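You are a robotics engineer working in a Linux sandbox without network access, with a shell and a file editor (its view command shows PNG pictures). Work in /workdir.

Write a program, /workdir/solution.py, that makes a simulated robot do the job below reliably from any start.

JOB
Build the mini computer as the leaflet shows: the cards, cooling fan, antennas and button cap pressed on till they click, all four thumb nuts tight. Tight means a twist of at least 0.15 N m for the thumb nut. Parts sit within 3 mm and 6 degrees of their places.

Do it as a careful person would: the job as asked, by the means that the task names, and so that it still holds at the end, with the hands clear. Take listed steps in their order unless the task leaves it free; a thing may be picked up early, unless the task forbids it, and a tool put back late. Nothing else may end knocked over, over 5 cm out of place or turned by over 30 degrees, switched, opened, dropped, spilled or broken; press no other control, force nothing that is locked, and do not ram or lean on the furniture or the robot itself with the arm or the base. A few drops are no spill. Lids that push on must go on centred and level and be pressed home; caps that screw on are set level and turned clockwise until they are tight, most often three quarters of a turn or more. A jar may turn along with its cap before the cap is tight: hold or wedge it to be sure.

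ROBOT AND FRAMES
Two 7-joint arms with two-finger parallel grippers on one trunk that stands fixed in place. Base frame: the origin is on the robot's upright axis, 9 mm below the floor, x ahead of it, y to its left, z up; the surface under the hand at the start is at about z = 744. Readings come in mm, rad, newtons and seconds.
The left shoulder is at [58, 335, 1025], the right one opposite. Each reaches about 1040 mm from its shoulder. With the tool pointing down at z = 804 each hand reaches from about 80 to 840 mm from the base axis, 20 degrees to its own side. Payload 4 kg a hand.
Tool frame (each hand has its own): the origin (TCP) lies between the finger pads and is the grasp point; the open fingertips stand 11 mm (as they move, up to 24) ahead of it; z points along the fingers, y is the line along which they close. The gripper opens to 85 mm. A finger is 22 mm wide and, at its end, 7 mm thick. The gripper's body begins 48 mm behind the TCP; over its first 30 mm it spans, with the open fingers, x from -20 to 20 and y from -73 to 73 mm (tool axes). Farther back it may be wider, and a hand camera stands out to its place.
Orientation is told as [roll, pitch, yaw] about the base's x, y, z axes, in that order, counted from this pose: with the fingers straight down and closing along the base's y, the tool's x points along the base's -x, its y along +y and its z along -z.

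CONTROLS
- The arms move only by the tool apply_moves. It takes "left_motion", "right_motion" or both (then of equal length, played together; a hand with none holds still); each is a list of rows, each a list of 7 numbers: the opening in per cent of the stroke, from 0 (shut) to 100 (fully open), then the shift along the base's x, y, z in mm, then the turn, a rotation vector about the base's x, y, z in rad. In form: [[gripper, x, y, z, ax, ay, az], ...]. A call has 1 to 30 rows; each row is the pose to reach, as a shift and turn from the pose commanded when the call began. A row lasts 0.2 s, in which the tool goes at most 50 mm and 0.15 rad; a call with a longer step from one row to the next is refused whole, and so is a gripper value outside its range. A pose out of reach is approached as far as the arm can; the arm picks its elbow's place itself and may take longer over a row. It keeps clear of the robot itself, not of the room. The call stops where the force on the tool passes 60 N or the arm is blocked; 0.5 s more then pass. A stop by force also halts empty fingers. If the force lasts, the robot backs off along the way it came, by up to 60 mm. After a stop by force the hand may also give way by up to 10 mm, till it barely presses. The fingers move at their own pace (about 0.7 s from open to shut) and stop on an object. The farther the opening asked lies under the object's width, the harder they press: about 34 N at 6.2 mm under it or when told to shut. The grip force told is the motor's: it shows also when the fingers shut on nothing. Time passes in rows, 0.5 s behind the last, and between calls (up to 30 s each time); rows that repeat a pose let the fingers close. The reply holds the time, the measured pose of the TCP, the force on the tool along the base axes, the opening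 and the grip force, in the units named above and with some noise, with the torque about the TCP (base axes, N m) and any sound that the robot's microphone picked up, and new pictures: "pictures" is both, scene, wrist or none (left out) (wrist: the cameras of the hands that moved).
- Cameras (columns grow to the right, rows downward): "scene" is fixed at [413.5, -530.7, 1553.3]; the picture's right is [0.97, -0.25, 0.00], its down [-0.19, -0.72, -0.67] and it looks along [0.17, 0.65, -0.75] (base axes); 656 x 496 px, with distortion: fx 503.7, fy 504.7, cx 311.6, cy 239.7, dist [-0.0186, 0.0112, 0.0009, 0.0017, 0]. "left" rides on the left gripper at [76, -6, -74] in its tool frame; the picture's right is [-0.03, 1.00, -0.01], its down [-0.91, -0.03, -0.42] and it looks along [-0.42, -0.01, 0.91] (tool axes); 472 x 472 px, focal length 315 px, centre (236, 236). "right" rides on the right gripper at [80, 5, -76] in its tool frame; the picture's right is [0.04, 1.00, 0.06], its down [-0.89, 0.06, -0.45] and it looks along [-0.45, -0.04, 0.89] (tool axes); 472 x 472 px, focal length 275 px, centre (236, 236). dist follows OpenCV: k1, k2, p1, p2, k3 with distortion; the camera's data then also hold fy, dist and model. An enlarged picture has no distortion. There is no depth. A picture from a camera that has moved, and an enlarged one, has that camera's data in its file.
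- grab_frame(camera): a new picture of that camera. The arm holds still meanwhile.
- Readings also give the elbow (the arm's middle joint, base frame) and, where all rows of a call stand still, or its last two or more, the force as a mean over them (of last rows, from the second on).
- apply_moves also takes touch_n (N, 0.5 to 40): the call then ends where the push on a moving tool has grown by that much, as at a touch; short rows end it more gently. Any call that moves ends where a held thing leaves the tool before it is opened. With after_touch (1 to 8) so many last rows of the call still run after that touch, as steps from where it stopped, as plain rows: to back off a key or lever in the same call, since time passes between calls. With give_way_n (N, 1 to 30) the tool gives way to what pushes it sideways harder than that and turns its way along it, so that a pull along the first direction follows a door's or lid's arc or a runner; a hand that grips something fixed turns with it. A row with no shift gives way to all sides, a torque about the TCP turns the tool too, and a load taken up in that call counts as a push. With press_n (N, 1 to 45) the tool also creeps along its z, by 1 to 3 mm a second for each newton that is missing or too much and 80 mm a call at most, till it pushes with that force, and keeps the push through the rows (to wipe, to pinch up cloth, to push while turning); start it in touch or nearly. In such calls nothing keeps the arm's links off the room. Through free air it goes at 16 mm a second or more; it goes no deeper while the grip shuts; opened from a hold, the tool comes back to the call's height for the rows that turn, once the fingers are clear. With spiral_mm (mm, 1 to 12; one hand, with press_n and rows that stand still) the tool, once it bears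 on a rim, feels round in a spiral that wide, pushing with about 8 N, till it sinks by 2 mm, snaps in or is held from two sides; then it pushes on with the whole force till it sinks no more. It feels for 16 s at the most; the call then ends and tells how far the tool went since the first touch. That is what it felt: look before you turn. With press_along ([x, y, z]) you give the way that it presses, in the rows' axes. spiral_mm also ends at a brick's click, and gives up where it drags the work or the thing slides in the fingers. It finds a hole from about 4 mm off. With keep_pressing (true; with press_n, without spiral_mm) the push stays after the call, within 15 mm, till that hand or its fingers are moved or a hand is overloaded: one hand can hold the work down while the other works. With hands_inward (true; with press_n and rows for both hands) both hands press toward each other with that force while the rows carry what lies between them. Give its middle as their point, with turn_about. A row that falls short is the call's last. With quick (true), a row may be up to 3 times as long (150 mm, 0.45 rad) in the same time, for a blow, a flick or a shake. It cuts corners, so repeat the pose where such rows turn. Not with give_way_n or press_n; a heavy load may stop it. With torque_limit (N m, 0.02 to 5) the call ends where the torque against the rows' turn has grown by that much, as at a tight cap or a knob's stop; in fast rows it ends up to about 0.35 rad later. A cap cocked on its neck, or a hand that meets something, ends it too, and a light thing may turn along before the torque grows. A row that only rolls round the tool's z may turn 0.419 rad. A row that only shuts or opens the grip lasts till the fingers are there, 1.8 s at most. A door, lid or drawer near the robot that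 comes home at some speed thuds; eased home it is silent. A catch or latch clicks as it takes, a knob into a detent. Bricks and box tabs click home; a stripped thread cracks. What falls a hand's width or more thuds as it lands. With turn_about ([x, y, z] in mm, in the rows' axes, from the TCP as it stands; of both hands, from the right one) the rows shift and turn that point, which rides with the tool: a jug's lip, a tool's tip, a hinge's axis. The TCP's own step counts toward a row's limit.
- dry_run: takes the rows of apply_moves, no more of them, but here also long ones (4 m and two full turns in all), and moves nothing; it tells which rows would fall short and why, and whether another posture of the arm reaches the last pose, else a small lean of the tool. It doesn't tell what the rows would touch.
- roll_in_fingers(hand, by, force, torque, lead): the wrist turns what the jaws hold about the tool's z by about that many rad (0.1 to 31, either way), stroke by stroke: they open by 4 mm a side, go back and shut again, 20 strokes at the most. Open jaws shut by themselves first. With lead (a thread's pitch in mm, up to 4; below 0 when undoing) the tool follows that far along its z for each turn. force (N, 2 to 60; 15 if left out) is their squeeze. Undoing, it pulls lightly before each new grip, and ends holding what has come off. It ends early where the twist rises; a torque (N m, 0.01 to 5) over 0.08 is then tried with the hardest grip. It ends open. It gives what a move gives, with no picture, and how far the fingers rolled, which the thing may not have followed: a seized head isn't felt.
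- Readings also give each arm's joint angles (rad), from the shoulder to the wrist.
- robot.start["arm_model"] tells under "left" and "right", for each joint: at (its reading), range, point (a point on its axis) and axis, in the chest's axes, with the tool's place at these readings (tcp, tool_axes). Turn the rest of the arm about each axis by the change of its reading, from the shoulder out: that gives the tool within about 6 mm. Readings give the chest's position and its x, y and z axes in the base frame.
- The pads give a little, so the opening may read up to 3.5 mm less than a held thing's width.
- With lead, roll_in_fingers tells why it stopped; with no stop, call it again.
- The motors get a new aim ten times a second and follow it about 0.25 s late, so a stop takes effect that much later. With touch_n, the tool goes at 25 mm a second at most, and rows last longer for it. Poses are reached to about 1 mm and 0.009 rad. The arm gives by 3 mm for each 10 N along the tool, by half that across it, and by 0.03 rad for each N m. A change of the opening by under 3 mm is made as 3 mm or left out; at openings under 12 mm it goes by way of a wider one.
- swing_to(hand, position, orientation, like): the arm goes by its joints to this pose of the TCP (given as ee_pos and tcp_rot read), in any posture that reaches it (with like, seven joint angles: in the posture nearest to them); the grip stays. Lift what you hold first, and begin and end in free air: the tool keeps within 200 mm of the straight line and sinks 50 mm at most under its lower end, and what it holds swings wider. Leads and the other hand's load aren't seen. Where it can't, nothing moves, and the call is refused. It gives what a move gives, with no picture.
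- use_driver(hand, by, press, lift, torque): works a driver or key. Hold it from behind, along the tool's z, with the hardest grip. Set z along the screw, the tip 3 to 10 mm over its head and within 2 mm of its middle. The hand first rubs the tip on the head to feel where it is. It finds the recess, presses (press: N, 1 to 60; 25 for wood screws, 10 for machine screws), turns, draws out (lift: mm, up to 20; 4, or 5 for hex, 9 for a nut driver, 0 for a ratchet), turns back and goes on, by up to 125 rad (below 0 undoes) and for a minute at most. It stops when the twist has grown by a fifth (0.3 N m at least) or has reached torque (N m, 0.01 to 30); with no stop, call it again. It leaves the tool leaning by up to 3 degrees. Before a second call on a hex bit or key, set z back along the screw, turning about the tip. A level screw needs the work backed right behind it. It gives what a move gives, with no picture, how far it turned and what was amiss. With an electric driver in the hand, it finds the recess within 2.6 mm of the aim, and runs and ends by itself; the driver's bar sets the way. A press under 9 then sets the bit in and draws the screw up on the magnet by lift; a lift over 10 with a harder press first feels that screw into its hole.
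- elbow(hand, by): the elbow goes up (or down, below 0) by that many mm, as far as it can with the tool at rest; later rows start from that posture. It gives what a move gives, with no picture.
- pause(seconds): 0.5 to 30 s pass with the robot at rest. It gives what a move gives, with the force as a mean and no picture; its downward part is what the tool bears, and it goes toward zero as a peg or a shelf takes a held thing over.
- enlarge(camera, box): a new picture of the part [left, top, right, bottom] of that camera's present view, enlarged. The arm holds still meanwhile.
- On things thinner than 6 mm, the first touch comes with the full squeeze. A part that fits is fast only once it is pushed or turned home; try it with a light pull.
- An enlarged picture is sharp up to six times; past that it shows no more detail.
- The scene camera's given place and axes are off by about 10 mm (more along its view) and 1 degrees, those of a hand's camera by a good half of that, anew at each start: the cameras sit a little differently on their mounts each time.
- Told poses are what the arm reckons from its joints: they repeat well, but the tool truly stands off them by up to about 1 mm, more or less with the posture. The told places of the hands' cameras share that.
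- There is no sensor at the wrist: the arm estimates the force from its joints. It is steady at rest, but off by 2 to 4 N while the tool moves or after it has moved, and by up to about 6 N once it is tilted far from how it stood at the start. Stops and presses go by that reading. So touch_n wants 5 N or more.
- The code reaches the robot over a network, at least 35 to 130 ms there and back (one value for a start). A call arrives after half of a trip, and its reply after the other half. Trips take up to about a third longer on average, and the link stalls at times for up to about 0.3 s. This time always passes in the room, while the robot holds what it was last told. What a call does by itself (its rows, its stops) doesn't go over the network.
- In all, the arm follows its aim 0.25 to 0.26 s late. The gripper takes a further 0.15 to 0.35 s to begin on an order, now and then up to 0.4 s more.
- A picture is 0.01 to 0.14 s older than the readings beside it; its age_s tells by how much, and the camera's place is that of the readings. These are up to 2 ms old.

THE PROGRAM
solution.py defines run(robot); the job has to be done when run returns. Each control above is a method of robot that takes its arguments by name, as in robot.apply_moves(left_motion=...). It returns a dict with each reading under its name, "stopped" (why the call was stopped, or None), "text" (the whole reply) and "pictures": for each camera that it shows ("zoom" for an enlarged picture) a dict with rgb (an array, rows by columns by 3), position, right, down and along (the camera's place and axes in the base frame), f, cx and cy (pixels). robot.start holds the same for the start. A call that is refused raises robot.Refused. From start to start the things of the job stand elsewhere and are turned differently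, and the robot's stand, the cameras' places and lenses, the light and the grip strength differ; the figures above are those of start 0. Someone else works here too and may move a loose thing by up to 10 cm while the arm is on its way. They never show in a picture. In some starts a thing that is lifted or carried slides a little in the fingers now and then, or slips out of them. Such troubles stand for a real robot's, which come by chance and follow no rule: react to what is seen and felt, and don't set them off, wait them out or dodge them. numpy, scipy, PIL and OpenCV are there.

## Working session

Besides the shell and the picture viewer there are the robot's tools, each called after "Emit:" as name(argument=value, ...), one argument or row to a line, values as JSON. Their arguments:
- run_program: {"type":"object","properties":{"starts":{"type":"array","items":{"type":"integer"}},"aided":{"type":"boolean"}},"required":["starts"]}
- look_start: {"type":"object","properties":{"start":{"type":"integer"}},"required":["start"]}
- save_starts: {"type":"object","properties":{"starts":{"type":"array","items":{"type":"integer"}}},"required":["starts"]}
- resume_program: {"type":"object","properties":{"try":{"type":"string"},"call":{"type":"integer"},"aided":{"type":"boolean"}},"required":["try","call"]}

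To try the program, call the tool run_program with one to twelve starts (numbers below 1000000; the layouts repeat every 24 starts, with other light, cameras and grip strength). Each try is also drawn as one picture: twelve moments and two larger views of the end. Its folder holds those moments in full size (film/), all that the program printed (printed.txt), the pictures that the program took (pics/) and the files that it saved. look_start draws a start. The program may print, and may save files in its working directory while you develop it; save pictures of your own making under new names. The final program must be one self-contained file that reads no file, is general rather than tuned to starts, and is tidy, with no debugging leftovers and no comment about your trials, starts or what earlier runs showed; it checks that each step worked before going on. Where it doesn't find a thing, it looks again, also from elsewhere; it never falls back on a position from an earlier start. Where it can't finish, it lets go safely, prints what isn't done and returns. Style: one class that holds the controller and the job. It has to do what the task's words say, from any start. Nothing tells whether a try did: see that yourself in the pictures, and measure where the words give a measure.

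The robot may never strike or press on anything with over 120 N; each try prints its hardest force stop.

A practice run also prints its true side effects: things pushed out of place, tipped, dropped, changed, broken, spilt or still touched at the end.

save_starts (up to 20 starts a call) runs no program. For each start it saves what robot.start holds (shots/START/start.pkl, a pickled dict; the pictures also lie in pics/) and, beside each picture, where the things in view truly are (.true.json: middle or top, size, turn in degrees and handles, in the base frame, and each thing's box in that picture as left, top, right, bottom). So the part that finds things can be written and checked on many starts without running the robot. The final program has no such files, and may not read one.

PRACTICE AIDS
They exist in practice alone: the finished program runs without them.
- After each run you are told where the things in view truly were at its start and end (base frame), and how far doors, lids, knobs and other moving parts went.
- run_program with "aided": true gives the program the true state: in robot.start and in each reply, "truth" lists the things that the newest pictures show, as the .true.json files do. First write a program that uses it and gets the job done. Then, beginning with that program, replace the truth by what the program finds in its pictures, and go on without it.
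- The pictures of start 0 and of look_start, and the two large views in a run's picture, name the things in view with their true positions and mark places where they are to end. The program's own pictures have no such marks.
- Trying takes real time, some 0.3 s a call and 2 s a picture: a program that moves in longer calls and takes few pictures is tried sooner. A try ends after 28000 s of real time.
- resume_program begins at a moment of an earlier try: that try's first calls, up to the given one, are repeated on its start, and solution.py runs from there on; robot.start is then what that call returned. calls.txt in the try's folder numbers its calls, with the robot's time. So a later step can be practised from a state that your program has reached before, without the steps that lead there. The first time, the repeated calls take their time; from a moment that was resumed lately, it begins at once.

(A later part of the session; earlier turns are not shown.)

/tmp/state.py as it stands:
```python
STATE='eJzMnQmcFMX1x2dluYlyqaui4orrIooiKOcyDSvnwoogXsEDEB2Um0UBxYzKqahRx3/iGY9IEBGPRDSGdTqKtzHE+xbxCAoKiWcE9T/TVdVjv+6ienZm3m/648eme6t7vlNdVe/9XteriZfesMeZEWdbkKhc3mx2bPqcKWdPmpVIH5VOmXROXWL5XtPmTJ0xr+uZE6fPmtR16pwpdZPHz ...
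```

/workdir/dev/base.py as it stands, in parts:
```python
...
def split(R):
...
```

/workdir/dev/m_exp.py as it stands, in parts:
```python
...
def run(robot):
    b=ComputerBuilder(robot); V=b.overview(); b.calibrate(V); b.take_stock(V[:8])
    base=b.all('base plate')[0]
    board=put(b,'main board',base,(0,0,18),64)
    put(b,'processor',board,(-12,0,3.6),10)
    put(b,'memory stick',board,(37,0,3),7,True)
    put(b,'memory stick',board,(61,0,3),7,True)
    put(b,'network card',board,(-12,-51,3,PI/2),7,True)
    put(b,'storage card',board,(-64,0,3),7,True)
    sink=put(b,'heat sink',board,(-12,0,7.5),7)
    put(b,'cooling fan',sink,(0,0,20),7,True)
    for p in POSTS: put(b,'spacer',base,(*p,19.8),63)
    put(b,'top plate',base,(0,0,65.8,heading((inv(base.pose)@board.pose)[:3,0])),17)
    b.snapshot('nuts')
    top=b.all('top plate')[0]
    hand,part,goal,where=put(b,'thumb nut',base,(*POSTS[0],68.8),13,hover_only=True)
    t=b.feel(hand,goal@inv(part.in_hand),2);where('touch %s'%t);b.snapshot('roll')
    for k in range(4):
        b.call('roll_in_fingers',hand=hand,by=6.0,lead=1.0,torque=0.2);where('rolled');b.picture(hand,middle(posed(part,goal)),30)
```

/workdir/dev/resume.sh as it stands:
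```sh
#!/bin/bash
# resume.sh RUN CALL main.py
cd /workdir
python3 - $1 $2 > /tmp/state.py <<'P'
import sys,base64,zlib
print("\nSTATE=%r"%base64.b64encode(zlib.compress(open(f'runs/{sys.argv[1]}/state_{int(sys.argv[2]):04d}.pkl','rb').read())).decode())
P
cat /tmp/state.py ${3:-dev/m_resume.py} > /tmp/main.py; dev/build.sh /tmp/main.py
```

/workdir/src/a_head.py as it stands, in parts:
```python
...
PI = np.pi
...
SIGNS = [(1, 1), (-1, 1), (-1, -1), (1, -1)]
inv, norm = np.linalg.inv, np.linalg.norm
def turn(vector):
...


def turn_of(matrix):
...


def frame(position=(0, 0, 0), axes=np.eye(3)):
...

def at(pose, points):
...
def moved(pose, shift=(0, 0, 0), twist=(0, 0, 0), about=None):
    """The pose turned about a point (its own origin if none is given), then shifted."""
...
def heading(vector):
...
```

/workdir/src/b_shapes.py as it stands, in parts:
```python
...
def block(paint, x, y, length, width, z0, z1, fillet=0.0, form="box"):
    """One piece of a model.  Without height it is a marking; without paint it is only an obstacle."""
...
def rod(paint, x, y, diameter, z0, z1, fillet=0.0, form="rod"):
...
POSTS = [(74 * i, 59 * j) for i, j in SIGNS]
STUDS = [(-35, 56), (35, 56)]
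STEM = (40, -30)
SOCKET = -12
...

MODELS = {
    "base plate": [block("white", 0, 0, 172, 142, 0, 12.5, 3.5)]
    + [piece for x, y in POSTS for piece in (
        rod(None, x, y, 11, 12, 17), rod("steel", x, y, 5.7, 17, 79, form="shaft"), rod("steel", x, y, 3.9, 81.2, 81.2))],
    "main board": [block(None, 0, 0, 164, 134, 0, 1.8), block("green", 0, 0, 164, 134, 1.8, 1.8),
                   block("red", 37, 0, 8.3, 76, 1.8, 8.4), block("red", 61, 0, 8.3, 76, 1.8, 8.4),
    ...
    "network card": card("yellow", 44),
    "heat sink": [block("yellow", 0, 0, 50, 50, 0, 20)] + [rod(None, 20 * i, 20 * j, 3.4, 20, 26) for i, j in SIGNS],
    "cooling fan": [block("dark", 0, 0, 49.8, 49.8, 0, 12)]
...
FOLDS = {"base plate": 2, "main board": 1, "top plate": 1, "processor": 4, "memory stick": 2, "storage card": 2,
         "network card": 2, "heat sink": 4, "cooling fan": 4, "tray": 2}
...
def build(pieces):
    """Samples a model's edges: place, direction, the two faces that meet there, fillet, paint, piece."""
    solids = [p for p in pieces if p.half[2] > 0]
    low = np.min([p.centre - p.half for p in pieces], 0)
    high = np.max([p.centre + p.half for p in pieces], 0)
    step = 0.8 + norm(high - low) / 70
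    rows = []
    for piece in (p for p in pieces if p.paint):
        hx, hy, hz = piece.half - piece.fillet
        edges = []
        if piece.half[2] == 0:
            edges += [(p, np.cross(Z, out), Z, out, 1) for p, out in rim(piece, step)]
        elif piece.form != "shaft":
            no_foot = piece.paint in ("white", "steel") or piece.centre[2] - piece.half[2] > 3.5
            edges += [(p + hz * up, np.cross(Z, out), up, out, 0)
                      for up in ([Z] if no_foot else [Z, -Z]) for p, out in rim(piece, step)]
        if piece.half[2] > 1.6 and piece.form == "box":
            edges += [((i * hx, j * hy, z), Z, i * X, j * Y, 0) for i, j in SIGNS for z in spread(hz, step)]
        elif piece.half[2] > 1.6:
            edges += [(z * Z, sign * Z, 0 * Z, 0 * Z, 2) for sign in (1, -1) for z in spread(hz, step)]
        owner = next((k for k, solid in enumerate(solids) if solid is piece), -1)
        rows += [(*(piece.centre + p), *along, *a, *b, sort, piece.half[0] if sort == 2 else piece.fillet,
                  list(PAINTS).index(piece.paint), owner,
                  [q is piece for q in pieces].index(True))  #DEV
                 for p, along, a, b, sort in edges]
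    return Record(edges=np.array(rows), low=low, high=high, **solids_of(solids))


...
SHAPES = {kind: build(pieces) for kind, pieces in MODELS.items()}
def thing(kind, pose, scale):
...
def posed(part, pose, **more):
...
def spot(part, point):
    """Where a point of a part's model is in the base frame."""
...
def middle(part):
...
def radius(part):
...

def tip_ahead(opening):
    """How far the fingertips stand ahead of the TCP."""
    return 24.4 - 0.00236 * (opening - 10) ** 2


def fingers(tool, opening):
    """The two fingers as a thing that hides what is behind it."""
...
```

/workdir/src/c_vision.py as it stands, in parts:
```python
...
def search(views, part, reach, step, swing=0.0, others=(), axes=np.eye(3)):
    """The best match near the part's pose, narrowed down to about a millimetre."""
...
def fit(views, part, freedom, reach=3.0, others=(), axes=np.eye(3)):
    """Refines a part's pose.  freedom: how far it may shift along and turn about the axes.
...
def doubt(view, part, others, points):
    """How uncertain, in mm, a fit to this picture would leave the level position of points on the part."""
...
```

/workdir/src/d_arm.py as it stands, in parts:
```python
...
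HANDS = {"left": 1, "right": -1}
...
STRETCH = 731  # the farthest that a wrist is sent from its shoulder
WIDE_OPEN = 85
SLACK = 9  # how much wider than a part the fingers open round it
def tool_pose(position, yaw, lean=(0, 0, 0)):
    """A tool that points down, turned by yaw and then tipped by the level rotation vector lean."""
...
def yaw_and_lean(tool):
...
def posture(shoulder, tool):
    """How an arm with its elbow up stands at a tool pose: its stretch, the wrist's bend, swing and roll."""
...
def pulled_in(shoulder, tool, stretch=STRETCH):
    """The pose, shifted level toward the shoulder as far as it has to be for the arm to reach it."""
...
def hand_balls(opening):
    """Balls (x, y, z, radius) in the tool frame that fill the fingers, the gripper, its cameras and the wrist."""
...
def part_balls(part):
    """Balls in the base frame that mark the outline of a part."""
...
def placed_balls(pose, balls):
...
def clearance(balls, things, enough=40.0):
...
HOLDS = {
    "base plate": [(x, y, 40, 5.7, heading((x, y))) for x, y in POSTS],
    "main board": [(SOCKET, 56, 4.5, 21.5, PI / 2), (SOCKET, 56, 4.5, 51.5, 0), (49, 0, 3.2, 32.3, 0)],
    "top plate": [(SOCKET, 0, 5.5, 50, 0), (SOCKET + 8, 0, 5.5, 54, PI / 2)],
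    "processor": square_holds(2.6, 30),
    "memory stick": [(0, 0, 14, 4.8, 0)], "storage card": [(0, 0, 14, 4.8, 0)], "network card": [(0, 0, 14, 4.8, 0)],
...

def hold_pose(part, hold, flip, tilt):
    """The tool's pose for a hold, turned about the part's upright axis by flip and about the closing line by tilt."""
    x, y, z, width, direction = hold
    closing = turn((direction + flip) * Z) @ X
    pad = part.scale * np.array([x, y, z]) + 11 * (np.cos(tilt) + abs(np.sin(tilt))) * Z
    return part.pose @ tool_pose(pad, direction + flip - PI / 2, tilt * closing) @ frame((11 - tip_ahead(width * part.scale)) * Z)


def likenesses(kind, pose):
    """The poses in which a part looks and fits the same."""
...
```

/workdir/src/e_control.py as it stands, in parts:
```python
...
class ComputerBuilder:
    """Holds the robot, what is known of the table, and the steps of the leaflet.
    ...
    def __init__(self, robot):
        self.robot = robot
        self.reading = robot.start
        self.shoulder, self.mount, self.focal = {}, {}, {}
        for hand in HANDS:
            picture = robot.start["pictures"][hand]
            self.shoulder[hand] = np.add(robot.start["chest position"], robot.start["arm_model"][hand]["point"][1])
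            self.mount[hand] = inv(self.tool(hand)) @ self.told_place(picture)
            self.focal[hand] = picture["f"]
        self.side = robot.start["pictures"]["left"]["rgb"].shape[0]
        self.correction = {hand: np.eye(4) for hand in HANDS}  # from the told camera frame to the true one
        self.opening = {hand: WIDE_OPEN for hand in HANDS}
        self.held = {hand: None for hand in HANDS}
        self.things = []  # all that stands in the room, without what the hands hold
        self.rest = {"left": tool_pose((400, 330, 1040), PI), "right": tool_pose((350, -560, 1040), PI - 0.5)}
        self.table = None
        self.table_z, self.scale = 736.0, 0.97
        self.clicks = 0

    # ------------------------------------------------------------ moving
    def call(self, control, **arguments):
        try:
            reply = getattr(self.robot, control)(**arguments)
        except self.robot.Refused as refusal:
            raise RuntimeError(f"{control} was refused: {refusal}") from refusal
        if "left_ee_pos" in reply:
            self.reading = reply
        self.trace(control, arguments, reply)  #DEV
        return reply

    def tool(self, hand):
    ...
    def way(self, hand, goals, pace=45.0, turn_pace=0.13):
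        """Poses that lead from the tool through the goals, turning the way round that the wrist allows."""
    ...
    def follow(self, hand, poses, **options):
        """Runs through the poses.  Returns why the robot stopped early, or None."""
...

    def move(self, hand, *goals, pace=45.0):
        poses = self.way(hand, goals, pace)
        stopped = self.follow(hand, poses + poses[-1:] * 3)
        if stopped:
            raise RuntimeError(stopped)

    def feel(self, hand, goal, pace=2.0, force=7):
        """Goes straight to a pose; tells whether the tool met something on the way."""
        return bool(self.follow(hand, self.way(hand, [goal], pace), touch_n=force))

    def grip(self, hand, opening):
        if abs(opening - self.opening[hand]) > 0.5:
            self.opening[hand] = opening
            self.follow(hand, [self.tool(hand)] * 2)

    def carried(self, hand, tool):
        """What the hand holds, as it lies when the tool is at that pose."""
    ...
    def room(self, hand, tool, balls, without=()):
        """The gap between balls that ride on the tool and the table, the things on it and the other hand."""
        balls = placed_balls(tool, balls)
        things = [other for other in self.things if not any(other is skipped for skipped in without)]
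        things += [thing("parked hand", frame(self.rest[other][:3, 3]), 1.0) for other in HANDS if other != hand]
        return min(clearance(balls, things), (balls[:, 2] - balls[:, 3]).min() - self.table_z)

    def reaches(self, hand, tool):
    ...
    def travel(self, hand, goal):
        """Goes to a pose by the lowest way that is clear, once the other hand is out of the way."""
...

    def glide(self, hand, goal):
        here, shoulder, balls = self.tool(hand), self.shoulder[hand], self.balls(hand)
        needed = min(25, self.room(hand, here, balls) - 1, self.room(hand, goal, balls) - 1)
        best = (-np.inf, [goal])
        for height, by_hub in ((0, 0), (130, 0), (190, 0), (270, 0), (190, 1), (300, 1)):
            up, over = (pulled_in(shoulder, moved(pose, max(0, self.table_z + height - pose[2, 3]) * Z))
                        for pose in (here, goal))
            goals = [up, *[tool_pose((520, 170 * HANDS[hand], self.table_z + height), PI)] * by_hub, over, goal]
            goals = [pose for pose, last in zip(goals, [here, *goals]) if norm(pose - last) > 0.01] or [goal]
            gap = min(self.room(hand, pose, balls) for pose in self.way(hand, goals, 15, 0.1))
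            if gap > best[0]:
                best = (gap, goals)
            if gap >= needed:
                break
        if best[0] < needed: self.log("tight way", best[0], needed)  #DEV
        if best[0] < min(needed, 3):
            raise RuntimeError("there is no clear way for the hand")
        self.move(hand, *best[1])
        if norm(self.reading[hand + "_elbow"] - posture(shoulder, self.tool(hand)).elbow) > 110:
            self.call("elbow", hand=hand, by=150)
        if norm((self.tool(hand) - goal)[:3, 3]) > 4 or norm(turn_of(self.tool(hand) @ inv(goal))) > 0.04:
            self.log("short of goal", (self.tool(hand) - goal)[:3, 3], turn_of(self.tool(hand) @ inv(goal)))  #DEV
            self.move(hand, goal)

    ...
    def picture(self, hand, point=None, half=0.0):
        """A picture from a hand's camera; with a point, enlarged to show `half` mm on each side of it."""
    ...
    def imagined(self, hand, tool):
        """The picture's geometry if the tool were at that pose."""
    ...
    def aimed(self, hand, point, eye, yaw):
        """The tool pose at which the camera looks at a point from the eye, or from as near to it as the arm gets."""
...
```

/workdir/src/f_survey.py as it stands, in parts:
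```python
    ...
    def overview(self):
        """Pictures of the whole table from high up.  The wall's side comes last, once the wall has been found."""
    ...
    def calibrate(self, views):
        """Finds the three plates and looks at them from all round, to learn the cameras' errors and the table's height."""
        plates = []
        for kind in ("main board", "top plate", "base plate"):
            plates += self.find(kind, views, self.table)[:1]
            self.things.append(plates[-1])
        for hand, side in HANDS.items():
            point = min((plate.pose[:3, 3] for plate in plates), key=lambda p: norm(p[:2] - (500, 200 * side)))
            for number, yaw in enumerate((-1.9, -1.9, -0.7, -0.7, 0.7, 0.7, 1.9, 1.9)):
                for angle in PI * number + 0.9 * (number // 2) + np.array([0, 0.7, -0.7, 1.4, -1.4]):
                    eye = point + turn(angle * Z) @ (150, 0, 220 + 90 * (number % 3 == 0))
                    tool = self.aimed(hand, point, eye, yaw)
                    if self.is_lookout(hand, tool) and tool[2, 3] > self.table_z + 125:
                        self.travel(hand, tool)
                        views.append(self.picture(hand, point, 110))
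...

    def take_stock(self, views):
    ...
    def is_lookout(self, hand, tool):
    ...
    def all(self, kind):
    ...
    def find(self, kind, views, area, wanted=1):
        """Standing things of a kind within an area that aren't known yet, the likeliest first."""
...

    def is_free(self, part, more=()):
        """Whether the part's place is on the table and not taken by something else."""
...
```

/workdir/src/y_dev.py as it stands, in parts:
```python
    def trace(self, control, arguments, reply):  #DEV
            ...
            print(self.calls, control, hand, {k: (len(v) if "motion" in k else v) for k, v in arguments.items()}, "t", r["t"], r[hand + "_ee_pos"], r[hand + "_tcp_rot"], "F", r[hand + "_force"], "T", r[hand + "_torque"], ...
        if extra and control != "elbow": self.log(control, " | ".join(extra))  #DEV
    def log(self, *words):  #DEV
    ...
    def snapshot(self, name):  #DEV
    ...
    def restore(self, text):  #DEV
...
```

View /workdir/view/a.png

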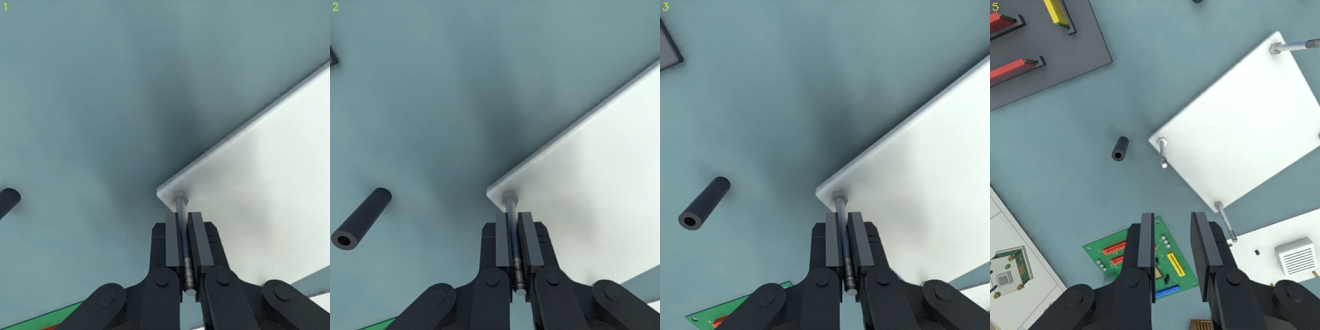

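```bash
cd /workdir && python3 - <<'E'
def sub(f,a,b,n=1):
    s=open(f).read(); assert a in s,(f,a); open(f,'w').write(s.replace(a,b,n))
f='src/b_shapes.py'
sub(f,'''MODELS = {
    "base plate": [block("white", 0, 0, 172, 142, 0, 12.5, 3.5)]
    + [piece for x, y in POSTS for piece in (
        rod(None, x, y, 11, 12, 17), rod("steel", x, y, 5.7, 17, 79, form="shaft"), rod("steel", x, y, 3.9, 81.2, 81.2))],
''','''def posts():
    return [piece for x, y in POSTS for piece in (
        rod(None, x, y, 11, 12, 17), rod("steel", x, y, 5.7, 17, 79, form="shaft"), rod("steel", x, y, 3.9, 81.2, 81.2))]


MODELS = {
    "base plate": [block("white", 0, 0, 172, 142, 0, 12.5, 3.5)] + posts(),
    "posts": posts(),
''')
sub(f,"    step = 0.8 + norm(high - low) / 70\n","    step = 0.8 + max(norm(p.half) for p in pieces) / 35\n")
f='src/e_control.py'
s=open(f).read()
a=s.index("    def move(self"); b=s.index("    def grip(self")
s=s[:a]+'''    def move(self, hand, *goals, pace=45.0):
        stopped = self.follow(hand, self.way(hand, [goal for goal in goals for _ in range(2)] + [goals[-1]] * 2, pace))
        if stopped:
            raise RuntimeError(stopped)

    def feel(self, hand, goal, pace=2.0, along=-Z):
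        """Goes to a pose on the line that leads to it along a direction; tells whether the tool met something."""
        length = (goal - self.tool(hand))[:3, 3] @ along
        rests = np.linspace(length, 0, 2 + int(abs(length) / pace))
        return bool(self.follow(hand, [moved(goal, -rest * along) for rest in rests], touch_n=7))

'''+s[b:]
a=s.index("    def glide(self"); b=s.index("        self.move(hand, *best[1])")
s=s[:a]+'''    def glide(self, hand, goal):
        here, shoulder, balls = self.tool(hand), self.shoulder[hand], self.balls(hand)
        ends = [(pose[:2, 3], self.room(hand, pose, balls) - 1) for pose in (here, goal)]
        best = (-np.inf, None)
        for height, by_hub in ((0, 0), (130, 0), (190, 0), (270, 0), (190, 1), (300, 1)):
            up, over = (pulled_in(shoulder, moved(pose, max(0, self.table_z + height - pose[2, 3]) * Z))
                        for pose in (here, goal))
            goals = [up, *[tool_pose((520, 170 * HANDS[hand], self.table_z + height), PI)] * by_hub, over, goal]
            goals = [pose for pose, last in zip(goals, [here, *goals]) if norm(pose - last) > 0.01] or [goal]
            poses = self.way(hand, goals, 15, 0.1)
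            gaps = np.array([self.room(hand, pose, balls) for pose in poses])
            wanted = np.array([min(25, *(gap + norm(pose[:2, 3] - end) / 4 for end, gap in ends)) for pose in poses])
            if (gaps >= np.minimum(wanted, 3)).all() and min(gaps - wanted) > best[0] + 1:
                best = (min(gaps - wanted), goals)
            if best[0] >= 0:
                break
        if best[0] < -8: self.log("tight way", best[0])  #DEV
        if best[1] is None:
            raise RuntimeError("there is no clear way for the hand")
'''+s[b:]
s=s.replace('''            self.reading = reply
''','''            self.reading = reply
        self.clicks += any(line.startswith("heard") and "snap" in line for line in reply["text"].split("\\n"))
''')
open(f,'w').write(s)
f='src/d_arm.py'
sub(f,'''def hold_pose(part''','''def leaflet_step(kind, on, place, entry, fixing=None, yaw=0.0):
    """A part's seat on another one, and how far above the seat it meets what guides it there."""
    return Record(kind=kind, on=on, place=np.array(place, float), entry=entry, fixing=fixing, yaw=yaw)


LEAFLET = [
    leaflet_step("main board", "base plate", (0, 0, 18.2), 63),
    leaflet_step("processor", "main board", (SOCKET, 0, 3), 2.5),
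    *(leaflet_step("memory stick", "main board", (x, 0, 2.5), 6, "click") for x in (37, 61)),
    leaflet_step("network card", "main board", (SOCKET, -51, 2.5), 6, "click", PI / 2),
    leaflet_step("storage card", "main board", (-64, 0, 2.5), 6, "click"),
    leaflet_step("heat sink", "main board", (SOCKET, 0, 8.2), 5),
    leaflet_step("cooling fan", "heat sink", (0, 0, 20), 6, "click"),
    *(leaflet_step("spacer", "base plate", (*post, 20), 61) for post in POSTS),
    leaflet_step("top plate", "base plate", (0, 0, 66), 15),
    *(leaflet_step("thumb nut", "base plate", (*POSTS[k], 76), 5, "thread") for k in (0, 2, 1, 3)),
    leaflet_step("button cap", "top plate", (*STEM, 3), 6, "click"),
    *(leaflet_step("antenna", "top plate", (*stud, 3), 8, "click") for stud in STUDS),
]


def hold_pose(part''')
E
cat > src/g_handle.py <<'E'

    # ------------------------------------------------------------ planning holds

    def effort(self, hand, tool, width, part):
        """How awkward it is to have the open fingers round the part at that pose; infinite if it can't be done."""
        shoulder = self.shoulder[hand]
        if not self.reaches(hand, tool) or posture(shoulder, moved(tool, 45 * Z)).stretch > STRETCH:
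            return np.inf
        balls = hand_balls(width + SLACK)
        if self.room(hand, tool, balls, [part]) < 0:
            return np.inf
        gap = self.room(hand, moved(tool, 6 * Z), balls, [part])
        arm = posture(shoulder, tool)
        return 0.03 * max(0, 7 - gap) ** 2 + 0.01 * arm.roll ** 4 + 0.3 * arm.swing ** 2 + (arm.stretch / 800) ** 12

    def grasps(self, part, tilts):
        """The ways to take a part, each with what it costs."""
        for tilt, hand, (rank, hold), flip in product(tilts, HANDS, enumerate(HOLDS[part.kind]), (0, PI)):
            tool, width = hold_pose(part, hold, flip, tilt), hold[3] * part.scale
            cost = self.effort(hand, tool, width, part) + 3 * tilt ** 2 + 0.3 * rank * (FOLDS.get(part.kind) == 1)
            if cost < np.inf and clearance(placed_balls(tool, hand_balls(width + 6)), [part]) > 0.3:
                yield Record(part=part, hand=hand, in_hand=inv(tool) @ part.pose, width=width, cost=cost)

    def plan(self, part, goals, tilts=(0, 0.15, 0.3, 0.45, 0.6)):
        """The easiest way to carry a part to one of the goals without taking a new hold, or None."""
        best = Record(cost=np.inf)
        for tilt in tilts:
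            if 3 * tilt ** 2 > best.cost:
                break
            grasps = sorted(self.grasps(part, {tilt, -tilt}), key=lambda grasp: grasp.cost)
            if part.kind not in FOLDS:
                grasps = {grasp.hand: grasp for grasp in reversed(grasps)}.values()
            for grasp, goal in product(grasps, goals):
                if grasp.cost < best.cost:
                    cost = grasp.cost + self.effort(grasp.hand, goal @ inv(grasp.in_hand), grasp.width, part)
                    if cost < best.cost:
                        best = Record(**{**vars(grasp), "cost": cost, "goal": goal})
        return best if best.cost < np.inf else None

    def free_spots(self, part, near, gap):
        """Poses in which the part could stand on the bare table with a gap round it, in groups by place."""
        places = sorted(product(range(360, 800, 25), range(-600, 601, 25)), key=lambda place: norm(place - near[:2]))
        balls = part_balls(posed(part, np.eye(4)))
        for place in places:
            poses = [frame((*place, self.table_z), turn((heading(part.pose[:3, 0]) + k * PI / 6) * Z)) for k in range(12)]
            poses = [pose for pose in poses if self.on_table(at(pose, balls[:, :3]), 20)
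                     and clearance(placed_balls(pose, balls), self.beside(part)) > gap]
            if poses and self.is_free(posed(part, poses[0]), skipped=part):
                yield poses

    def plan_nearer(self, part):
        """A way to carry a part to where both hands can take it well."""
        tilts = np.arange(0, 1.3, 0.15)
        if any(self.grasps(part, [*tilts, *-tilts])):
            for poses in self.free_spots(part, np.array([560, 0]), 25):
                plan = self.plan(part, poses, tilts)
                if plan and norm((plan.goal - part.pose)[:3, 3]) > 30:
                    return plan
        raise RuntimeError(f"neither hand can take the {part.kind}")

    # ------------------------------------------------------------ handling parts

    def rise(self, hand, by, pace=12):
        self.move(hand, pulled_in(self.shoulder[hand], moved(self.tool(hand), max(by, 0) * Z)), pace=pace)

    def look_before(self, grasp):
        """Stops short of a part, with it in the middle of the picture, and measures where it lies."""
        part, hand = grasp.part, grasp.hand
        tool = part.pose @ inv(grasp.in_hand) @ frame((-15, 0, -60))
        tool = pulled_in(self.shoulder[hand], moved(tool, max(0, max(top(part), self.table_z + 50) + 30 - tool[2, 3]) * Z))
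        for _ in range(8):
            if self.room(hand, tool, hand_balls(WIDE_OPEN)) < 12:
                tool = pulled_in(self.shoulder[hand], moved(tool, 12 * Z))
        self.travel(hand, tool)
        self.grip(hand, grasp.width + SLACK)
        view, others, swing = self.picture(hand), self.beside(part), 0.08 * (part.kind in FOLDS)
        seen = fit([view], search([view], part, 6, 1.5, swing, others), (3, 3, 0, 0, 0, swing), 2, others)
        self.log("look", part.kind, (seen.pose - part.pose)[:3, 3], turn_of(seen.pose @ inv(part.pose))[2] * 57.3, seen.score, seen.quality)  #DEV
        return seen

    def take(self, grasp):
        part, hand, seen = grasp.part, grasp.hand, self.look_before(grasp)
        if seen.score * seen.quality < 0.2:
            self.lose(part)
            raise RuntimeError(f"the {part.kind} isn't where it was")
        part.pose = seen.pose
        self.reach_round(hand, part.pose @ inv(grasp.in_hand), part)
        self.grip(hand, 0)
        self.log("gripped", self.width(hand), grasp.width, self.reading[hand + "_finger_force"], (self.tool(hand) @ grasp.in_hand - part.pose)[:3, 3])  #DEV
        if not is_width(self.width(hand), grasp.width):
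            self.grip(hand, max(self.width(hand), grasp.width) + SLACK)
            raise RuntimeError(f"the fingers missed the {part.kind}")
        part.in_hand, part.width = grasp.in_hand, grasp.width
        self.held[hand], self.things = part, self.beside(part)
        self.rise(hand, 25, 7)
        self.check_hold(hand)

    def reach_round(self, hand, tool, part):
        """Lowers the open fingers round a part."""
        self.travel(hand, pulled_in(self.shoulder[hand], moved(tool, (top(part) + 36 - tool[2, 3]) * Z)))
        if self.feel(hand, moved(tool, 6 * Z), 5) or self.feel(hand, tool) and (self.tool(hand) - tool)[2, 3] > 1.5:
            raise RuntimeError(f"the fingers met something beside the {part.kind}")

    def check_hold(self, hand):
        """Measures how the part lies in the fingers, in which it may have slid."""
        part = self.carried(hand, self.tool(hand))
        view = self.picture(hand, middle(part), radius(part) + 18)
        if not is_width(self.width(hand), part.width):
            raise RuntimeError(f"the {part.kind} has slipped out")
        axes = view.tool[:3, [2, 0, 1]].T
        near, far = (fit([view], guess, (2, 2, 0.5, .02, .02, .05), 2, axes=axes)
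                     for guess in (part, search([view], part, 12, 1.5, 0.3, axes=axes)))
        seen = far if far.quality > near.quality + 0.04 else near
        self.log("hold", part.kind, axes @ (middle(seen) - middle(part)), axes @ turn_of(seen.pose @ inv(part.pose)) * 57.3, near.quality, far.quality, far.score, "w", self.width(hand))  #DEV
        if seen.quality > 0.45:
            self.held[hand].in_hand = inv(view.tool) @ seen.pose

    def let_go(self, hand, pose):
        """Opens the fingers, notes that their part stands at the pose, and lifts them clear of it."""
        part = self.held[hand]
        self.grip(hand, part.width + SLACK)
        part.pose, self.held[hand] = pose, None
        self.things.append(part)
        self.rise(hand, max(top(part) + 40, self.table_z + 125) - self.tool(hand)[2, 3], 20)

    def set_down(self, hand, goal):
        """Stands what the hand holds on the table."""
        self.travel(hand, moved(goal @ inv(self.held[hand].in_hand), 25 * Z))
        self.check_hold(hand)
        self.feel(hand, moved(goal @ inv(self.held[hand].in_hand), -1.5 * Z), 3)
        self.let_go(hand, goal)
E
cat > src/h_job.py <<'E'

    # ------------------------------------------------------------ the steps of the leaflet

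    def built(self, *kinds):
        """The part of the computer so far that is of the first of these kinds."""
        return next(part for kind in kinds for part in self.all(kind) if part.seat)

    def seats(self, step, on=None):
        on = on or self.built(step.on)
        poses = likenesses(on.kind, on.pose) if step is LEAFLET[0] else [on.pose]
        return [seat for pose in poses
                for seat in likenesses(step.kind, pose @ frame(step.place * self.scale, turn(step.yaw * Z)))]

    def best_seat(self, hand, step):
        """The seat that suits the hold.  If none does, the part is set down to be taken anew."""
        part, seats = self.held[hand], self.seats(step)
        costs = [self.effort(hand, moved(tool, Z), part.width, part) + 0.05 * norm(turn_of(tool @ inv(self.tool(hand))))
                 for tool in (seat @ inv(part.in_hand) for seat in seats)]
        if min(costs) == np.inf:
            raise RuntimeError(f"the {part.kind} lies badly in the fingers")
        return seats[np.argmin(costs)]

    def lookout(self, hand, seat, mark):
        """A pose near the seat from which the camera sees the mark well, past what the hand holds."""
        part, balls, others = self.held[hand], self.balls(hand), [o for o in self.things if o.pose is not mark.pose]
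        over = moved(seat @ inv(part.in_hand), (self.table_z + 100 - seat[2, 3]) * Z)
        corners = [spot(posed(part, seat), part.shape.high * (i, j, 0)) for i, j in SIGNS]
        best = (np.inf, pulled_in(self.shoulder[hand], moved(over, 80 * Z)))
        for up, k in product((0, 70), range(9)):
            shift = up * Z + turn(k * PI / 4 * Z) @ X * (20 + radius(part)) * (k < 8)
            tool = pulled_in(self.shoulder[hand], moved(over, shift))
            cost = doubt(self.imagined(hand, tool), mark, [*others, self.carried(hand, tool)], corners)
            cost *= 1 + norm(shift) / 300
            if cost < best[0] and self.reaches(hand, tool) and self.room(hand, tool, balls) > 10:
                best = (cost, tool)
        self.log("lookout", best[0], (best[1] - over)[:3, 3])  #DEV
        return best[1]

    def locate_work(self, hand):
        """Measures where the computer stands, by its topmost plate."""
        plate = self.built("top plate", "main board", "base plate")
        view = self.picture(hand)
        view.blockers += [self.carried(hand, view.tool)] if self.held[hand] else []
        for reach, step, swing in ((0, 1.5, 0), (12, 3, 0.1), (120, 8, 0.7)):
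            found = search([view], plate, reach, step, swing, self.beside(plate))
            others = [posed(o, found.pose @ inv(plate.pose) @ o.pose) if o.seat else o for o in self.beside(plate)]
            seen = fit([view], found, (3, 3, 0, 0, 0, .03), 2.5, others)
            self.log("work", plate.kind, (seen.pose - plate.pose)[:2, 3], turn_of(seen.pose @ inv(plate.pose))[2] * 57.3, seen.score, seen.quality, len(seen.edge.found))  #DEV
            if seen.quality > 0.7:
                change = seen.pose @ inv(plate.pose)
                for part in self.things:
                    part.pose = change @ part.pose if part.seat else part.pose
                return
        raise RuntimeError("the computer can't be made out")

    def sight_seat(self, hand, step):
        """Measures the seat, and the hold, from close by."""
        on = self.built(step.on)
        kind = "posts" if step.on == "base plate" and step is not LEAFLET[0] else on.kind
        seat = self.best_seat(hand, step)
        self.travel(hand, self.lookout(hand, seat, thing(kind, on.pose, on.scale)))
        self.locate_work(hand)
        if kind in ("posts", "heat sink"):
            view = self.picture(hand, seat[:3, 3] + step.entry * Z, radius(self.held[hand]) + 15)
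            others = [*self.beside(on), self.carried(hand, view.tool)]
            swing = 0.01 * (step.kind in FOLDS)
            seen = fit([view], thing(kind, on.pose, on.scale), (1, 1, 0, 0, 0, swing), 1.8, others)
            self.log("mark", kind, (seen.pose - on.pose)[:2, 3], turn_of(seen.pose @ inv(on.pose))[2] * 57.3, seen.quality, len(seen.edge.found))  #DEV
            if seen.quality > 0.5:
                on.pose = seen.pose
        self.check_hold(hand)
        return self.best_seat(hand, step)

    def press(self, hand, force, **options):
        self.follow(hand, [self.tool(hand)] * 6, press_n=force, press_along=[0, 0, -1], **options)

    def press_till_click(self, hand, clicks):
        for force in (20, 33, 45):
            if self.clicks == clicks:
                self.press(hand, force)
        return self.clicks > clicks

    def insert(self, hand, step):
        """Lowers the part in the hand onto its seat and lets go of it there."""
        part, seat, clicks = self.held[hand], self.sight_seat(hand, step), self.clicks
        tool, entry = seat @ inv(part.in_hand), step.entry * self.scale
        self.travel(hand, moved(tool, (entry + 12) * Z))
        if not self.feel(hand, moved(tool, (entry + 4) * Z), 3):
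            self.feel(hand, moved(tool, -4 * Z), 2 + entry / 50)
        self.log("touch", (self.tool(hand) - tool)[:3, 3], self.reading[hand + "_force"])  #DEV
        if (self.tool(hand) - tool)[2, 3] > min(entry - 1, 3) and self.clicks == clicks:
            self.press(hand, 10, spiral_mm=2.5)
            self.log("spiral", (self.tool(hand) - tool)[:3, 3], self.reading[hand + "_force"])  #DEV
            if (self.tool(hand) - tool)[2, 3] > max(entry - 10, min(entry - 1, 3.5)) and self.clicks == clicks:
                raise RuntimeError(f"the {part.kind} doesn't go into its seat")
        if step.fixing == "click":
            part.clicked = self.press_till_click(hand, clicks)
            self.log("pressed", part.clicked, (self.tool(hand) - tool)[:3, 3], self.reading[hand + "_force"])  #DEV
        part.seat = step
        self.let_go(hand, seat)
        self.check_seat(hand, part)

    def check_seat(self, hand, part):
        view = self.picture(hand, middle(part), radius(part) + 15)
        seen = fit([view], part, (1, 1, 3, .01, .01, .02), 3, self.beside(part))
        self.log("seated", (seen.pose - part.pose)[:3, 3], turn_of(seen.pose @ inv(part.pose)) * 57.3, seen.quality)  #DEV

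    def tighten(self, nut):
        """Turns a nut down its post until it is tight."""
        grasp = self.plan(posed(nut, nut.pose), [nut.pose], (0,)) if False else min(self.grasps(nut, (0,)), key=lambda grasp: grasp.cost)
        hand, seen = grasp.hand, self.look_before(grasp)
        self.reach_round(hand, moved(seen.pose @ inv(grasp.in_hand), 1.5 * Z), nut)
        for _ in range(4):
            reply = self.call("roll_in_fingers", hand=hand, by=20.0, lead=1.0, torque=0.22)
            self.log("rolled", (self.tool(hand) @ grasp.in_hand - seen.pose)[:3, 3], self.reading[hand + "_force"], self.reading[hand + "_torque"], reply["stopped"], self.reading["t"])  #DEV
            view = self.picture(hand, middle(nut), 35)  #DEV
            s = fit([view], search([view], nut, 9, 1.5, 0, axes=np.array([Z, 0 * Z, X])), (.5, .5, 3, 0, 0, 0), 2); self.log("nut at", (s.pose - seen.pose)[:3, 3], s.quality)  #DEV
            if reply["stopped"] or "twist" in reply["text"]:
                break
        nut.pose = moved(nut.pose, -7 * self.scale * Z)
        self.rise(hand, 60)
        self.locate_work(hand)
        self.check_seat(hand, nut)

    def fetch(self, step):
        """Picks up a part for the step, after bringing it nearer if no hand can carry it straight to its seat."""
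        self.find_lost()
        parts = [part for part in self.all(step.kind) if not part.seat]
        for _ in range(3):
            plans = [plan for plan in (self.plan(part, self.seats(step)) for part in parts) if plan]
            plan = min(plans, key=lambda plan: plan.cost) if plans else self.plan_nearer(parts[0])
            self.log("plan", plan.hand, len(plans), plan.cost, plan.part.pose[:3, 3], plan.goal[:3, 3], yaw_and_lean(plan.part.pose @ inv(plan.in_hand)), yaw_and_lean(plan.goal @ inv(plan.in_hand)))  #DEV
            self.take(plan)
            if plans:
                return plan.hand
            self.set_down(plan.hand, plan.goal)
        raise RuntimeError(f"no hand gets the {step.kind} to its seat")

    def carry_out(self, step):
        if not any(part.seat is step for part in self.things):
            self.insert(next((hand for hand in HANDS if self.held[hand]), None) or self.fetch(step), step)
        part = next(part for part in self.things if part.seat is step)
        if step.fixing == "thread":
            self.snapshot("tighten")  #DEV
            self.tighten(part)

    def recover(self):
        """Lifts the hands into free air and notes what has slipped out of them."""
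        for hand in HANDS:
            part = self.held[hand]
            if part and not is_width(self.width(hand), part.width):
                self.lose(self.carried(hand, self.tool(hand)))
                self.held[hand] = None
                self.picture(hand)  #DEV
            if self.tool(hand)[2, 3] < self.table_z + 160:
                self.rise(hand, self.table_z + 170 - self.tool(hand)[2, 3])

    def insist(self, action, *arguments):
        """Does something, and again after tidying up if it goes wrong."""
        for tries_left in reversed(range(5)):
            try:
                return action(*arguments)
            except RuntimeError as trouble:
                self.log("TROUBLE", trouble)  #DEV
                self.recover()
                if not tries_left:
                    raise

    def build(self):
        to_do = list(LEAFLET)
        to_do = to_do[getattr(self, "done", 0):getattr(self, "last", 99)]  #DEV
        try:
            if not self.things:  #DEV
              self.survey()
            while to_do:
                self.done = [s is to_do[0] for s in LEAFLET].index(True); self.snapshot(to_do[0].kind)  #DEV
                self.insist(self.carry_out, to_do[0])
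                to_do.pop(0)
            print("The computer is built.")
        except RuntimeError as trouble:
            print(f"Stopped: {trouble}.  Not done: {', '.join(step.kind for step in to_do)}.")
E
python3 - <<'E'
def sub(f,a,b,n=1):
    s=open(f).read(); assert a in s,(f,a); open(f,'w').write(s.replace(a,b,n))
f='/workdir/src/f_survey.py'
s=open(f).read()
a=s.index("    def is_free(")
s=s[:a]+'''    def on_table(self, points, margin):
        return (abs(at(inv(self.table.pose), points)[..., :2]) < self.table.shape.high[:2] - margin).all()

    def is_free(self, part, more=(), skipped=None):
        """Whether the part's place is on the table and not taken by something else."""
        foot = part.pose[:3, 3]
        column = np.array([(*foot[:2], self.table_z + z, 0) for z in (1, 10, 20)])
        others = [other for other in [*self.beside(skipped), *more] if other.kind != "tray"]
        return self.on_table(foot, 10) and clearance(column, others) > 5

    def beside(self, part):
        return [other for other in self.things if other is not part]

    def lose(self, part):
        self.things = self.beside(part)
        self.lost.append(part)

    def look_round(self, point):
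        """Pictures of the table round a point, from up to three sides."""
        hand, views = min(HANDS, key=lambda hand: norm(point - self.shoulder[hand])), []
        point = np.r_[point[:2], self.table_z]
        self.grip(hand, WIDE_OPEN)
        for angle in heading(point - self.shoulder[hand]) + PI + np.array([0, 1.5, -1.5, 0.7, -0.7]):
            tool = self.aimed(hand, point, point + turn(angle * Z) @ (110, 0, 340), 0)
            if len(views) < 3 and self.is_lookout(hand, tool):
                self.travel(hand, tool)
                views.append(self.picture(hand))
        return views

    def find_lost(self):
        """Looks for the parts that have been moved or have slipped from the fingers."""
        for part in list(self.lost):
            views = self.look_round(part.pose[:3, 3])
            found = self.find(part.kind, views, thing("surroundings", frame(part.pose[:3, 3]), 1.0))
            if not found or found[0].score * found[0].quality < 0.2:
                raise RuntimeError(f"the {part.kind} can't be found")
            self.things.append(found[0])
            self.lost = [other for other in self.lost if other is not part]

    def survey(self):
        views = self.overview()
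        for view in views:
            view.blockers, view.cache = view.blockers + self.all("leaflet"), {}
        self.calibrate(list(views))
        self.take_stock(views)
        self.all("base plate")[0].seat = True
'''
open(f,'w').write(s)
sub('/workdir/src/e_control.py',"        self.clicks = 0\n","        self.lost = []  # parts that aren't where they were last seen\n        self.clicks = 0\n")
f='/workdir/src/b_shapes.py'
sub(f,'''    "parked hand"''','''    "surroundings": [block("cloth", 0, 0, 300, 300, 0, 0)],
    "parked hand"''')
sub(f,'''def tip_ahead(''','''def top(part):
    return spot(part, list(product(*zip(part.shape.low, part.shape.high))))[:, 2].max()


def is_width(opening, width):
    """Whether fingers that have shut to this opening can be holding a thing of that width."""
    return max(width - 4, width / 2.5) < opening < width + 3.5


def tip_ahead(''')
E
cat > dev/m_resume.py <<'E'
def run(robot):
    b=ComputerBuilder.__new__(ComputerBuilder); b.robot=robot; b.reading=robot.start; b.lost=[]; b.restore(STATE)
    b.all('base plate')[0].seat=True
    if not hasattr(b,'done'): b.done=12
    for t in b.things:
        t.shape=SHAPES[t.kind]
        if hasattr(t.seat,'kind'): t.seat=next(s for s in LEAFLET if s.kind==t.seat.kind and norm((s.place-t.seat.place)[:2])<1)
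    b.build()
E
cat > src/z_run.py <<'E'


def run(robot):
    ComputerBuilder(robot).build()
E
dev/resume.sh 011_start0 303
```

```text
1326 solution.py
```

Emit:
resume_program(
  try="011_start0",
  call=303,
  aided=true,
)

```text
start 0: the program ran to its end; ended at 1639 s after 211 calls; force stops 0; side effects: none; picture: runs/013_start0/film.png
truly, at the start (base frame, mm): base plate middle [429.0, 185.0, 784.0], turned -151.0 degrees; main board middle [664.0, 364.0, 754.0], turned -76.0 degrees; processor middle [683.0, -127.0, 762.0], turned 105.0 degrees; top plate middle [440.0, 385.0, 753.0], turned 13.0 degrees; spacer middle [668.0, -169.0, 775.0], turned -129.0 degrees; spacer middle [535.0, 23.0, 767.0], turned 59.0 degrees; spacer middle [643.0, 151.0, 767.0], turned 85.0 degrees; spacer middle [438.0, 33.0, 767.0], turned -153.0 degrees; memory stick middle [735.0, 52.0, 767.0], turned -82.0 degrees; memory stick middle [740.0, 16.0, 767.0], turned -82.0 degrees; storage card middle [745.0, -21.0, 767.0], turned -82.0 degrees; network card middle [665.0, 6.0, 767.0], turned 98.0 degrees; thumb nut middle [547.0, -122.0, 750.0], turned 27.0 degrees; thumb nut middle [462.0, -3.0, 750.0], turned 106.0 degrees; thumb nut middle [910.0, -95.0, 750.0], turned -175.0 degrees; antenna middle [778.0, -166.0, 792.0], turned -122.0 degrees
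truly, at the end (base frame, mm): base plate middle [430.0, 187.0, 784.0], turned -152.0 degrees; main board middle [431.0, 187.0, 772.0], turned 28.0 degrees; top plate middle [431.0, 187.0, 819.0], turned 28.0 degrees; spacer middle [523.0, 170.0, 786.0], turned -101.0 degrees; spacer middle [338.0, 204.0, 786.0], turned 83.0 degrees; spacer middle [392.0, 101.0, 786.0], turned 77.0 degrees; network card middle [444.0, 137.0, 779.0], turned -152.0 degrees; thumb nut middle [338.0, 205.0, 818.0], turned 95.0 degrees; thumb nut middle [392.0, 101.0, 818.0], turned 167.0 degrees; thumb nut middle [523.0, 170.0, 818.0], turned -140.0 degrees; thumb nut middle [468.0, 273.0, 818.0], turned 15.0 degrees; antenna middle [435.0, 253.0, 852.0], turned -94.0 degrees; antenna middle [374.0, 220.0, 852.0], turned 86.0 degrees; button cap middle [480.0, 180.0, 819.0], turned 55.0 degrees
The computer is built.
```

```bash
cd /workdir && sed -i 's/if extra and control != "elbow": self.log(control, " | ".join(extra))/if extra and control != "elbow": self.log(control, " | ".join(extra).replace("the force on the tool changed by as much as was asked", "TOUCH").replace("; the commanded pose now lies on the row'"'"'s line, as far along as the tool got", ""))/' src/y_dev.py; sed 's/the force on the tool changed by as much as was asked/TOUCH/; s/; the commanded pose now lies.*got//' runs/013_start0/log.txt | cut -c1-330 | awk '/===== thumb nut/{n++} n<2 || /roll/ || f; /===== button/{f=1}'
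```

```text
[303 v-1] ===== top plate
[303 v-1] plan left 1 0.05 [440.2  385.26 743.85] [430.64 185.22 809.34] ((1.8008285249002391), ([-0., -0.,  0.])) ((2.074952285115959), ([ 0., -0.,  0.]))
[307 v0] look top plate [-0.42 -0.26  0.  ] 0.03 0.67 1.0
[311 v0] gripped 51.5 49.61 33.4 [-0.1  -0.15  0.1 ]
[313 v1] hold top plate [-0.14  0.78 -0.22] [ 0.09  0.07 -0.04] 1.0 1.0 0.51 w 51.5
[313 v1] lookout 0.58 [-92.68  92.68  70.  ]
[315 v2] work main board [0.41 0.36] 0.07 0.49 0.98 158
[316 v3] mark posts [-0.41 -0.35] -0.08 0.95 42
[317 v4] hold top plate [-0.17 -0.17 -0.23] [0.02 0.06 0.16] 1.0 1.0 0.48 w 51.5
[320 v4] apply_moves stopped in row 12 (left hand): TOUCH
[320 v4] touch [ 0.63 -0.57  0.49] [1.3, 1.7, 1.5]
[323 v5] seated [ 0.41 -0.15  0.54] [ 0.02 -0.09  0.17] 1.0
[323 v5] ===== thumb nut
[323 v5] plan left 4 0.0 [452.31 645.71 743.85] [466.66 271.96 819.26] ((-2.617993877991495), ([ 0.,  0., -0.])) ((3.1220482966718133), ([ 0., -0.,  0.]))
[326 v6] look thumb nut [-0.44 -0.77  0.  ] 0.0 0.77 1.0
[330 v6] gripped 21.1 21.93 33.9 [-0.07  0.05  0.71]
[332 v7] hold thumb nut [ 1.36 -0.05  0.01] [ 0.    0.11 -0.13] 0.98 0.76 0.69 w 21.1
[332 v7] lookout 0.26 [  0.   -36.64   0.  ]
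[334 v8] work top plate [ 0.34 -0.17] 0.14 0.38 1.0 147
[335 v9] mark posts [-0.61 -0.  ] 0.0 0.88 26
[336 v10] hold thumb nut [-0.16 -0.43 -0.35] [ 0.    0.03 -0.5 ] 0.71 0.73 0.59 w 21.1
[339 v10] apply_moves stopped in row 8 (left hand): TOUCH
[339 v10] touch [-0.72 -0.25 -0.41] [0.6, 2.2, 3.4]
[342 v11] seated [-0.33 -0.16 -0.35] [ 0.23  0.08 -0.  ] 0.97
[342 v11] ===== tighten
[344 v12] look thumb nut [ 0.27 -0.07  0.  ] 0.0 0.72 0.95
[348 v12] roll_in_fingers fingers rolled: 16.406 | strokes: 6
[348 v12] rolled [ 0.13 -0.21 -0.2 ] [2.5, 0.8, 1.7] [0.02, 0.41, -0.01] None 670.6
[349 v13] nut at [-0.06  0.21 -2.32] 0.93
[350 v13] roll_in_fingers fingers rolled: 15.708 | strokes: 6
[350 v13] rolled [-0.27  0.72 -2.  ] [1.2, 0.7, 0.5] [-0.04, 0.26, 0.02] None 741.8
[351 v14] nut at [ 0.21  0.76 -5.09] 0.98
[352 v14] roll_in_fingers fingers rolled: 10.559 | strokes: 6 | stopped: the twist at the wrist rose to the torque asked for
[352 v14] rolled [-1.48  1.25 -3.2 ] [0.6, 1.5, 1.6] [-0.18, 0.2, 0.06] the twist at the wrist rose to the torque asked for 806.3
[353 v15] nut at [-1.1   0.79 -6.58] 0.98
[355 v16] work top plate [-0.45  0.93] 0.29 0.59 1.0 256
[356 v17] seated [ 0.16  0.01 -0.33] [ 0.07 -0.08 -0.  ] 0.98
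[380 v24] roll_in_fingers fingers rolled: 16.406 | strokes: 6
[380 v24] rolled [ 0.22 -0.05 -0.  ] [0.1, 1.3, 2.7] [-0.04, 0.06, 0.02] None 902.2
[382 v25] roll_in_fingers fingers rolled: 15.708 | strokes: 6
[382 v25] rolled [-0.6   0.26 -1.8 ] [1.1, -0.6, 0.1] [0.12, 0.14, 0.1] None 973.6
[384 v26] roll_in_fingers fingers rolled: 10.542 | strokes: 6 | stopped: the twist at the wrist rose to the torque asked for
[384 v26] rolled [-0.7   0.14 -2.1 ] [2.7, 2.5, 1.3] [-0.2, 0.56, 0.05] the twist at the wrist rose to the torque asked for 1038.1
[416 v36] roll_in_fingers fingers rolled: 16.581 | strokes: 6
[416 v36] rolled [-0.35  2.45 -0.5 ] [1.7, -1.8, 0.8] [0.33, 0.34, 0.0] None 1149.4
[418 v37] roll_in_fingers fingers rolled: 15.708 | strokes: 6
[418 v37] rolled [-0.22  2.89 -3.3 ] [3.0, 0.2, -0.1] [0.09, 0.54, -0.04] None 1221.2
[420 v38] roll_in_fingers fingers rolled: 10.542 | strokes: 6 | stopped: the twist at the wrist rose to the torque asked for
[420 v38] rolled [ 0.58  3.52 -4.3 ] [1.8, 0.9, 0.0] [-0.13, 0.4, 0.02] the twist at the wrist rose to the torque asked for 1284.8
[451 v48] roll_in_fingers fingers rolled: 15.882 | strokes: 6
[451 v48] rolled [-0.6   0.16 -1.  ] [2.3, -0.1, 0.8] [0.05, 0.43, -0.02] None 1400.0
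[453 v49] roll_in_fingers fingers rolled: 15.708 | strokes: 6
[453 v49] rolled [-0.21 -0.51 -3.1 ] [0.3, 1.4, 0.8] [-0.12, 0.12, 0.04] None 1471.9
[455 v50] roll_in_fingers fingers rolled: 11.641 | strokes: 6 | stopped: the twist at the wrist rose to the torque asked for
[455 v50] rolled [ 0.01 -0.05 -3.5 ] [1.1, 1.3, 2.5] [-0.14, 0.22, 0.01] the twist at the wrist rose to the torque asked for 1537.7
[459 v53] plan right 1 0.2 [ 742.57 -214.97  743.85] [479.98 180.08 812.31] ((-2.6179938779914895), ([ 0.07, -0.13,  0.  ])) ((-2.129495247490942), ([ 0.13, -0.08,  0.  ]))
[463 v54] look button cap [-0.08  0.16  0.  ] -0.0 0.63 0.72
[467 v54] gripped 17.6 17.76 33.7 [0.35 0.52 0.04]
[469 v55] hold button cap [ 0.06 -1.07 -0.14] [-0.01 -0.05 -0.54] 1.0 1.0 0.59 w 17.6
[469 v55] lookout 0.12 [-23.94 -23.94   0.  ]
[471 v56] work top plate [-0.18  0.07] 0.04 0.56 1.0 224
[472 v57] hold button cap [ 0.14 -0.03 -0.43] [-0.02 -0.14 -0.16] 1.0 0.94 0.6 w 17.6
[475 v57] apply_moves stopped in row 8 (right hand): TOUCH
[475 v57] touch [-0.16  0.05  1.62] [0.0, 0.4, -1.2]
[476 v57] apply_moves heard: snap
[476 v57] pressed True [-0.46  0.15  0.22] [-4.8, -7.3, 19.3]
[479 v58] seated [ 0.29  0.32 -0.43] [ 0.06 -0.01  0.  ] 1.0
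[479 v58] ===== antenna
[479 v58] plan right 2 0.18 [ 721.82 -147.8   751.79] [374.02 220.55 812.31] ((-2.617993877991447), ([ 0.07, -0.13,  0.  ])) ((-2.12887941678931), ([ 0.13, -0.08,  0.  ]))
[482 v59] look antenna [ 0.37 -0.19  0.  ] -0.0 0.66 0.98
[486 v59] gripped 9.3 8.93 33.8 [ 0.19 -0.3   0.38]
[488 v60] hold antenna [ 0.02  0.11 -0.1 ] [0.04 0.29 0.13] 1.0 0.73 0.55 w 9.3
[488 v60] lookout 0.12 [0. 0. 0.]
[490 v61] work top plate [-0.16  0.17] 0.03 0.71 1.0 318
[491 v62] hold antenna [-0.   -0.02  0.  ] [-0.01 -0.07 -0.05] 1.0 0.62 0.62 w 9.3
[494 v62] apply_moves heard: snap | stopped in row 9 (right hand): TOUCH
[494 v62] touch [0.57 0.2  0.36] [0.4, -0.9, -0.2]
[494 v62] pressed True [0.57 0.2  0.36] [0.4, -0.9, -0.2]
[497 v63] seated [ 0.31 -0.03  0.11] [ 0.02 -0.13  0.  ] 0.99
[497 v63] ===== antenna
[497 v63] plan right 1 0.37 [ 778.56 -165.53  751.79] [435.14 253.36 812.31] ((-3.141592653589742), ([-0.  , -0.15,  0.  ])) ((-2.1283872801446857), ([ 0.13, -0.08,  0.  ]))
[499 v64] look antenna [ 0.27 -0.69  0.  ] -0.0 0.64 0.94
[503 v64] gripped 9.3 8.93 33.6 [-0.32 -0.12  0.59]
[505 v65] hold antenna [ 0.47  0.89 -0.41] [-0.11 -0.75 -0.12] 1.0 0.71 0.56 w 9.3
[505 v65] lookout 0.15 [0. 0. 0.]
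[507 v66] work top plate [0.3  0.24] 0.01 0.7 1.0 233
[508 v67] hold antenna [-0.06  0.28 -0.37] [-0.07 -0.43 -0.83] 0.96 0.76 0.64 w 9.3
[511 v67] apply_moves heard: snap
[511 v67] touch [-0.28 -0.13 -0.09] [-1.6, -1.9, 3.3]
[511 v67] pressed True [-0.28 -0.13 -0.09] [-1.6, -1.9, 3.3]
[514 v68] seated [ 0.11  0.1  -0.02] [ 0.05 -0.06  0.  ] 0.98
```

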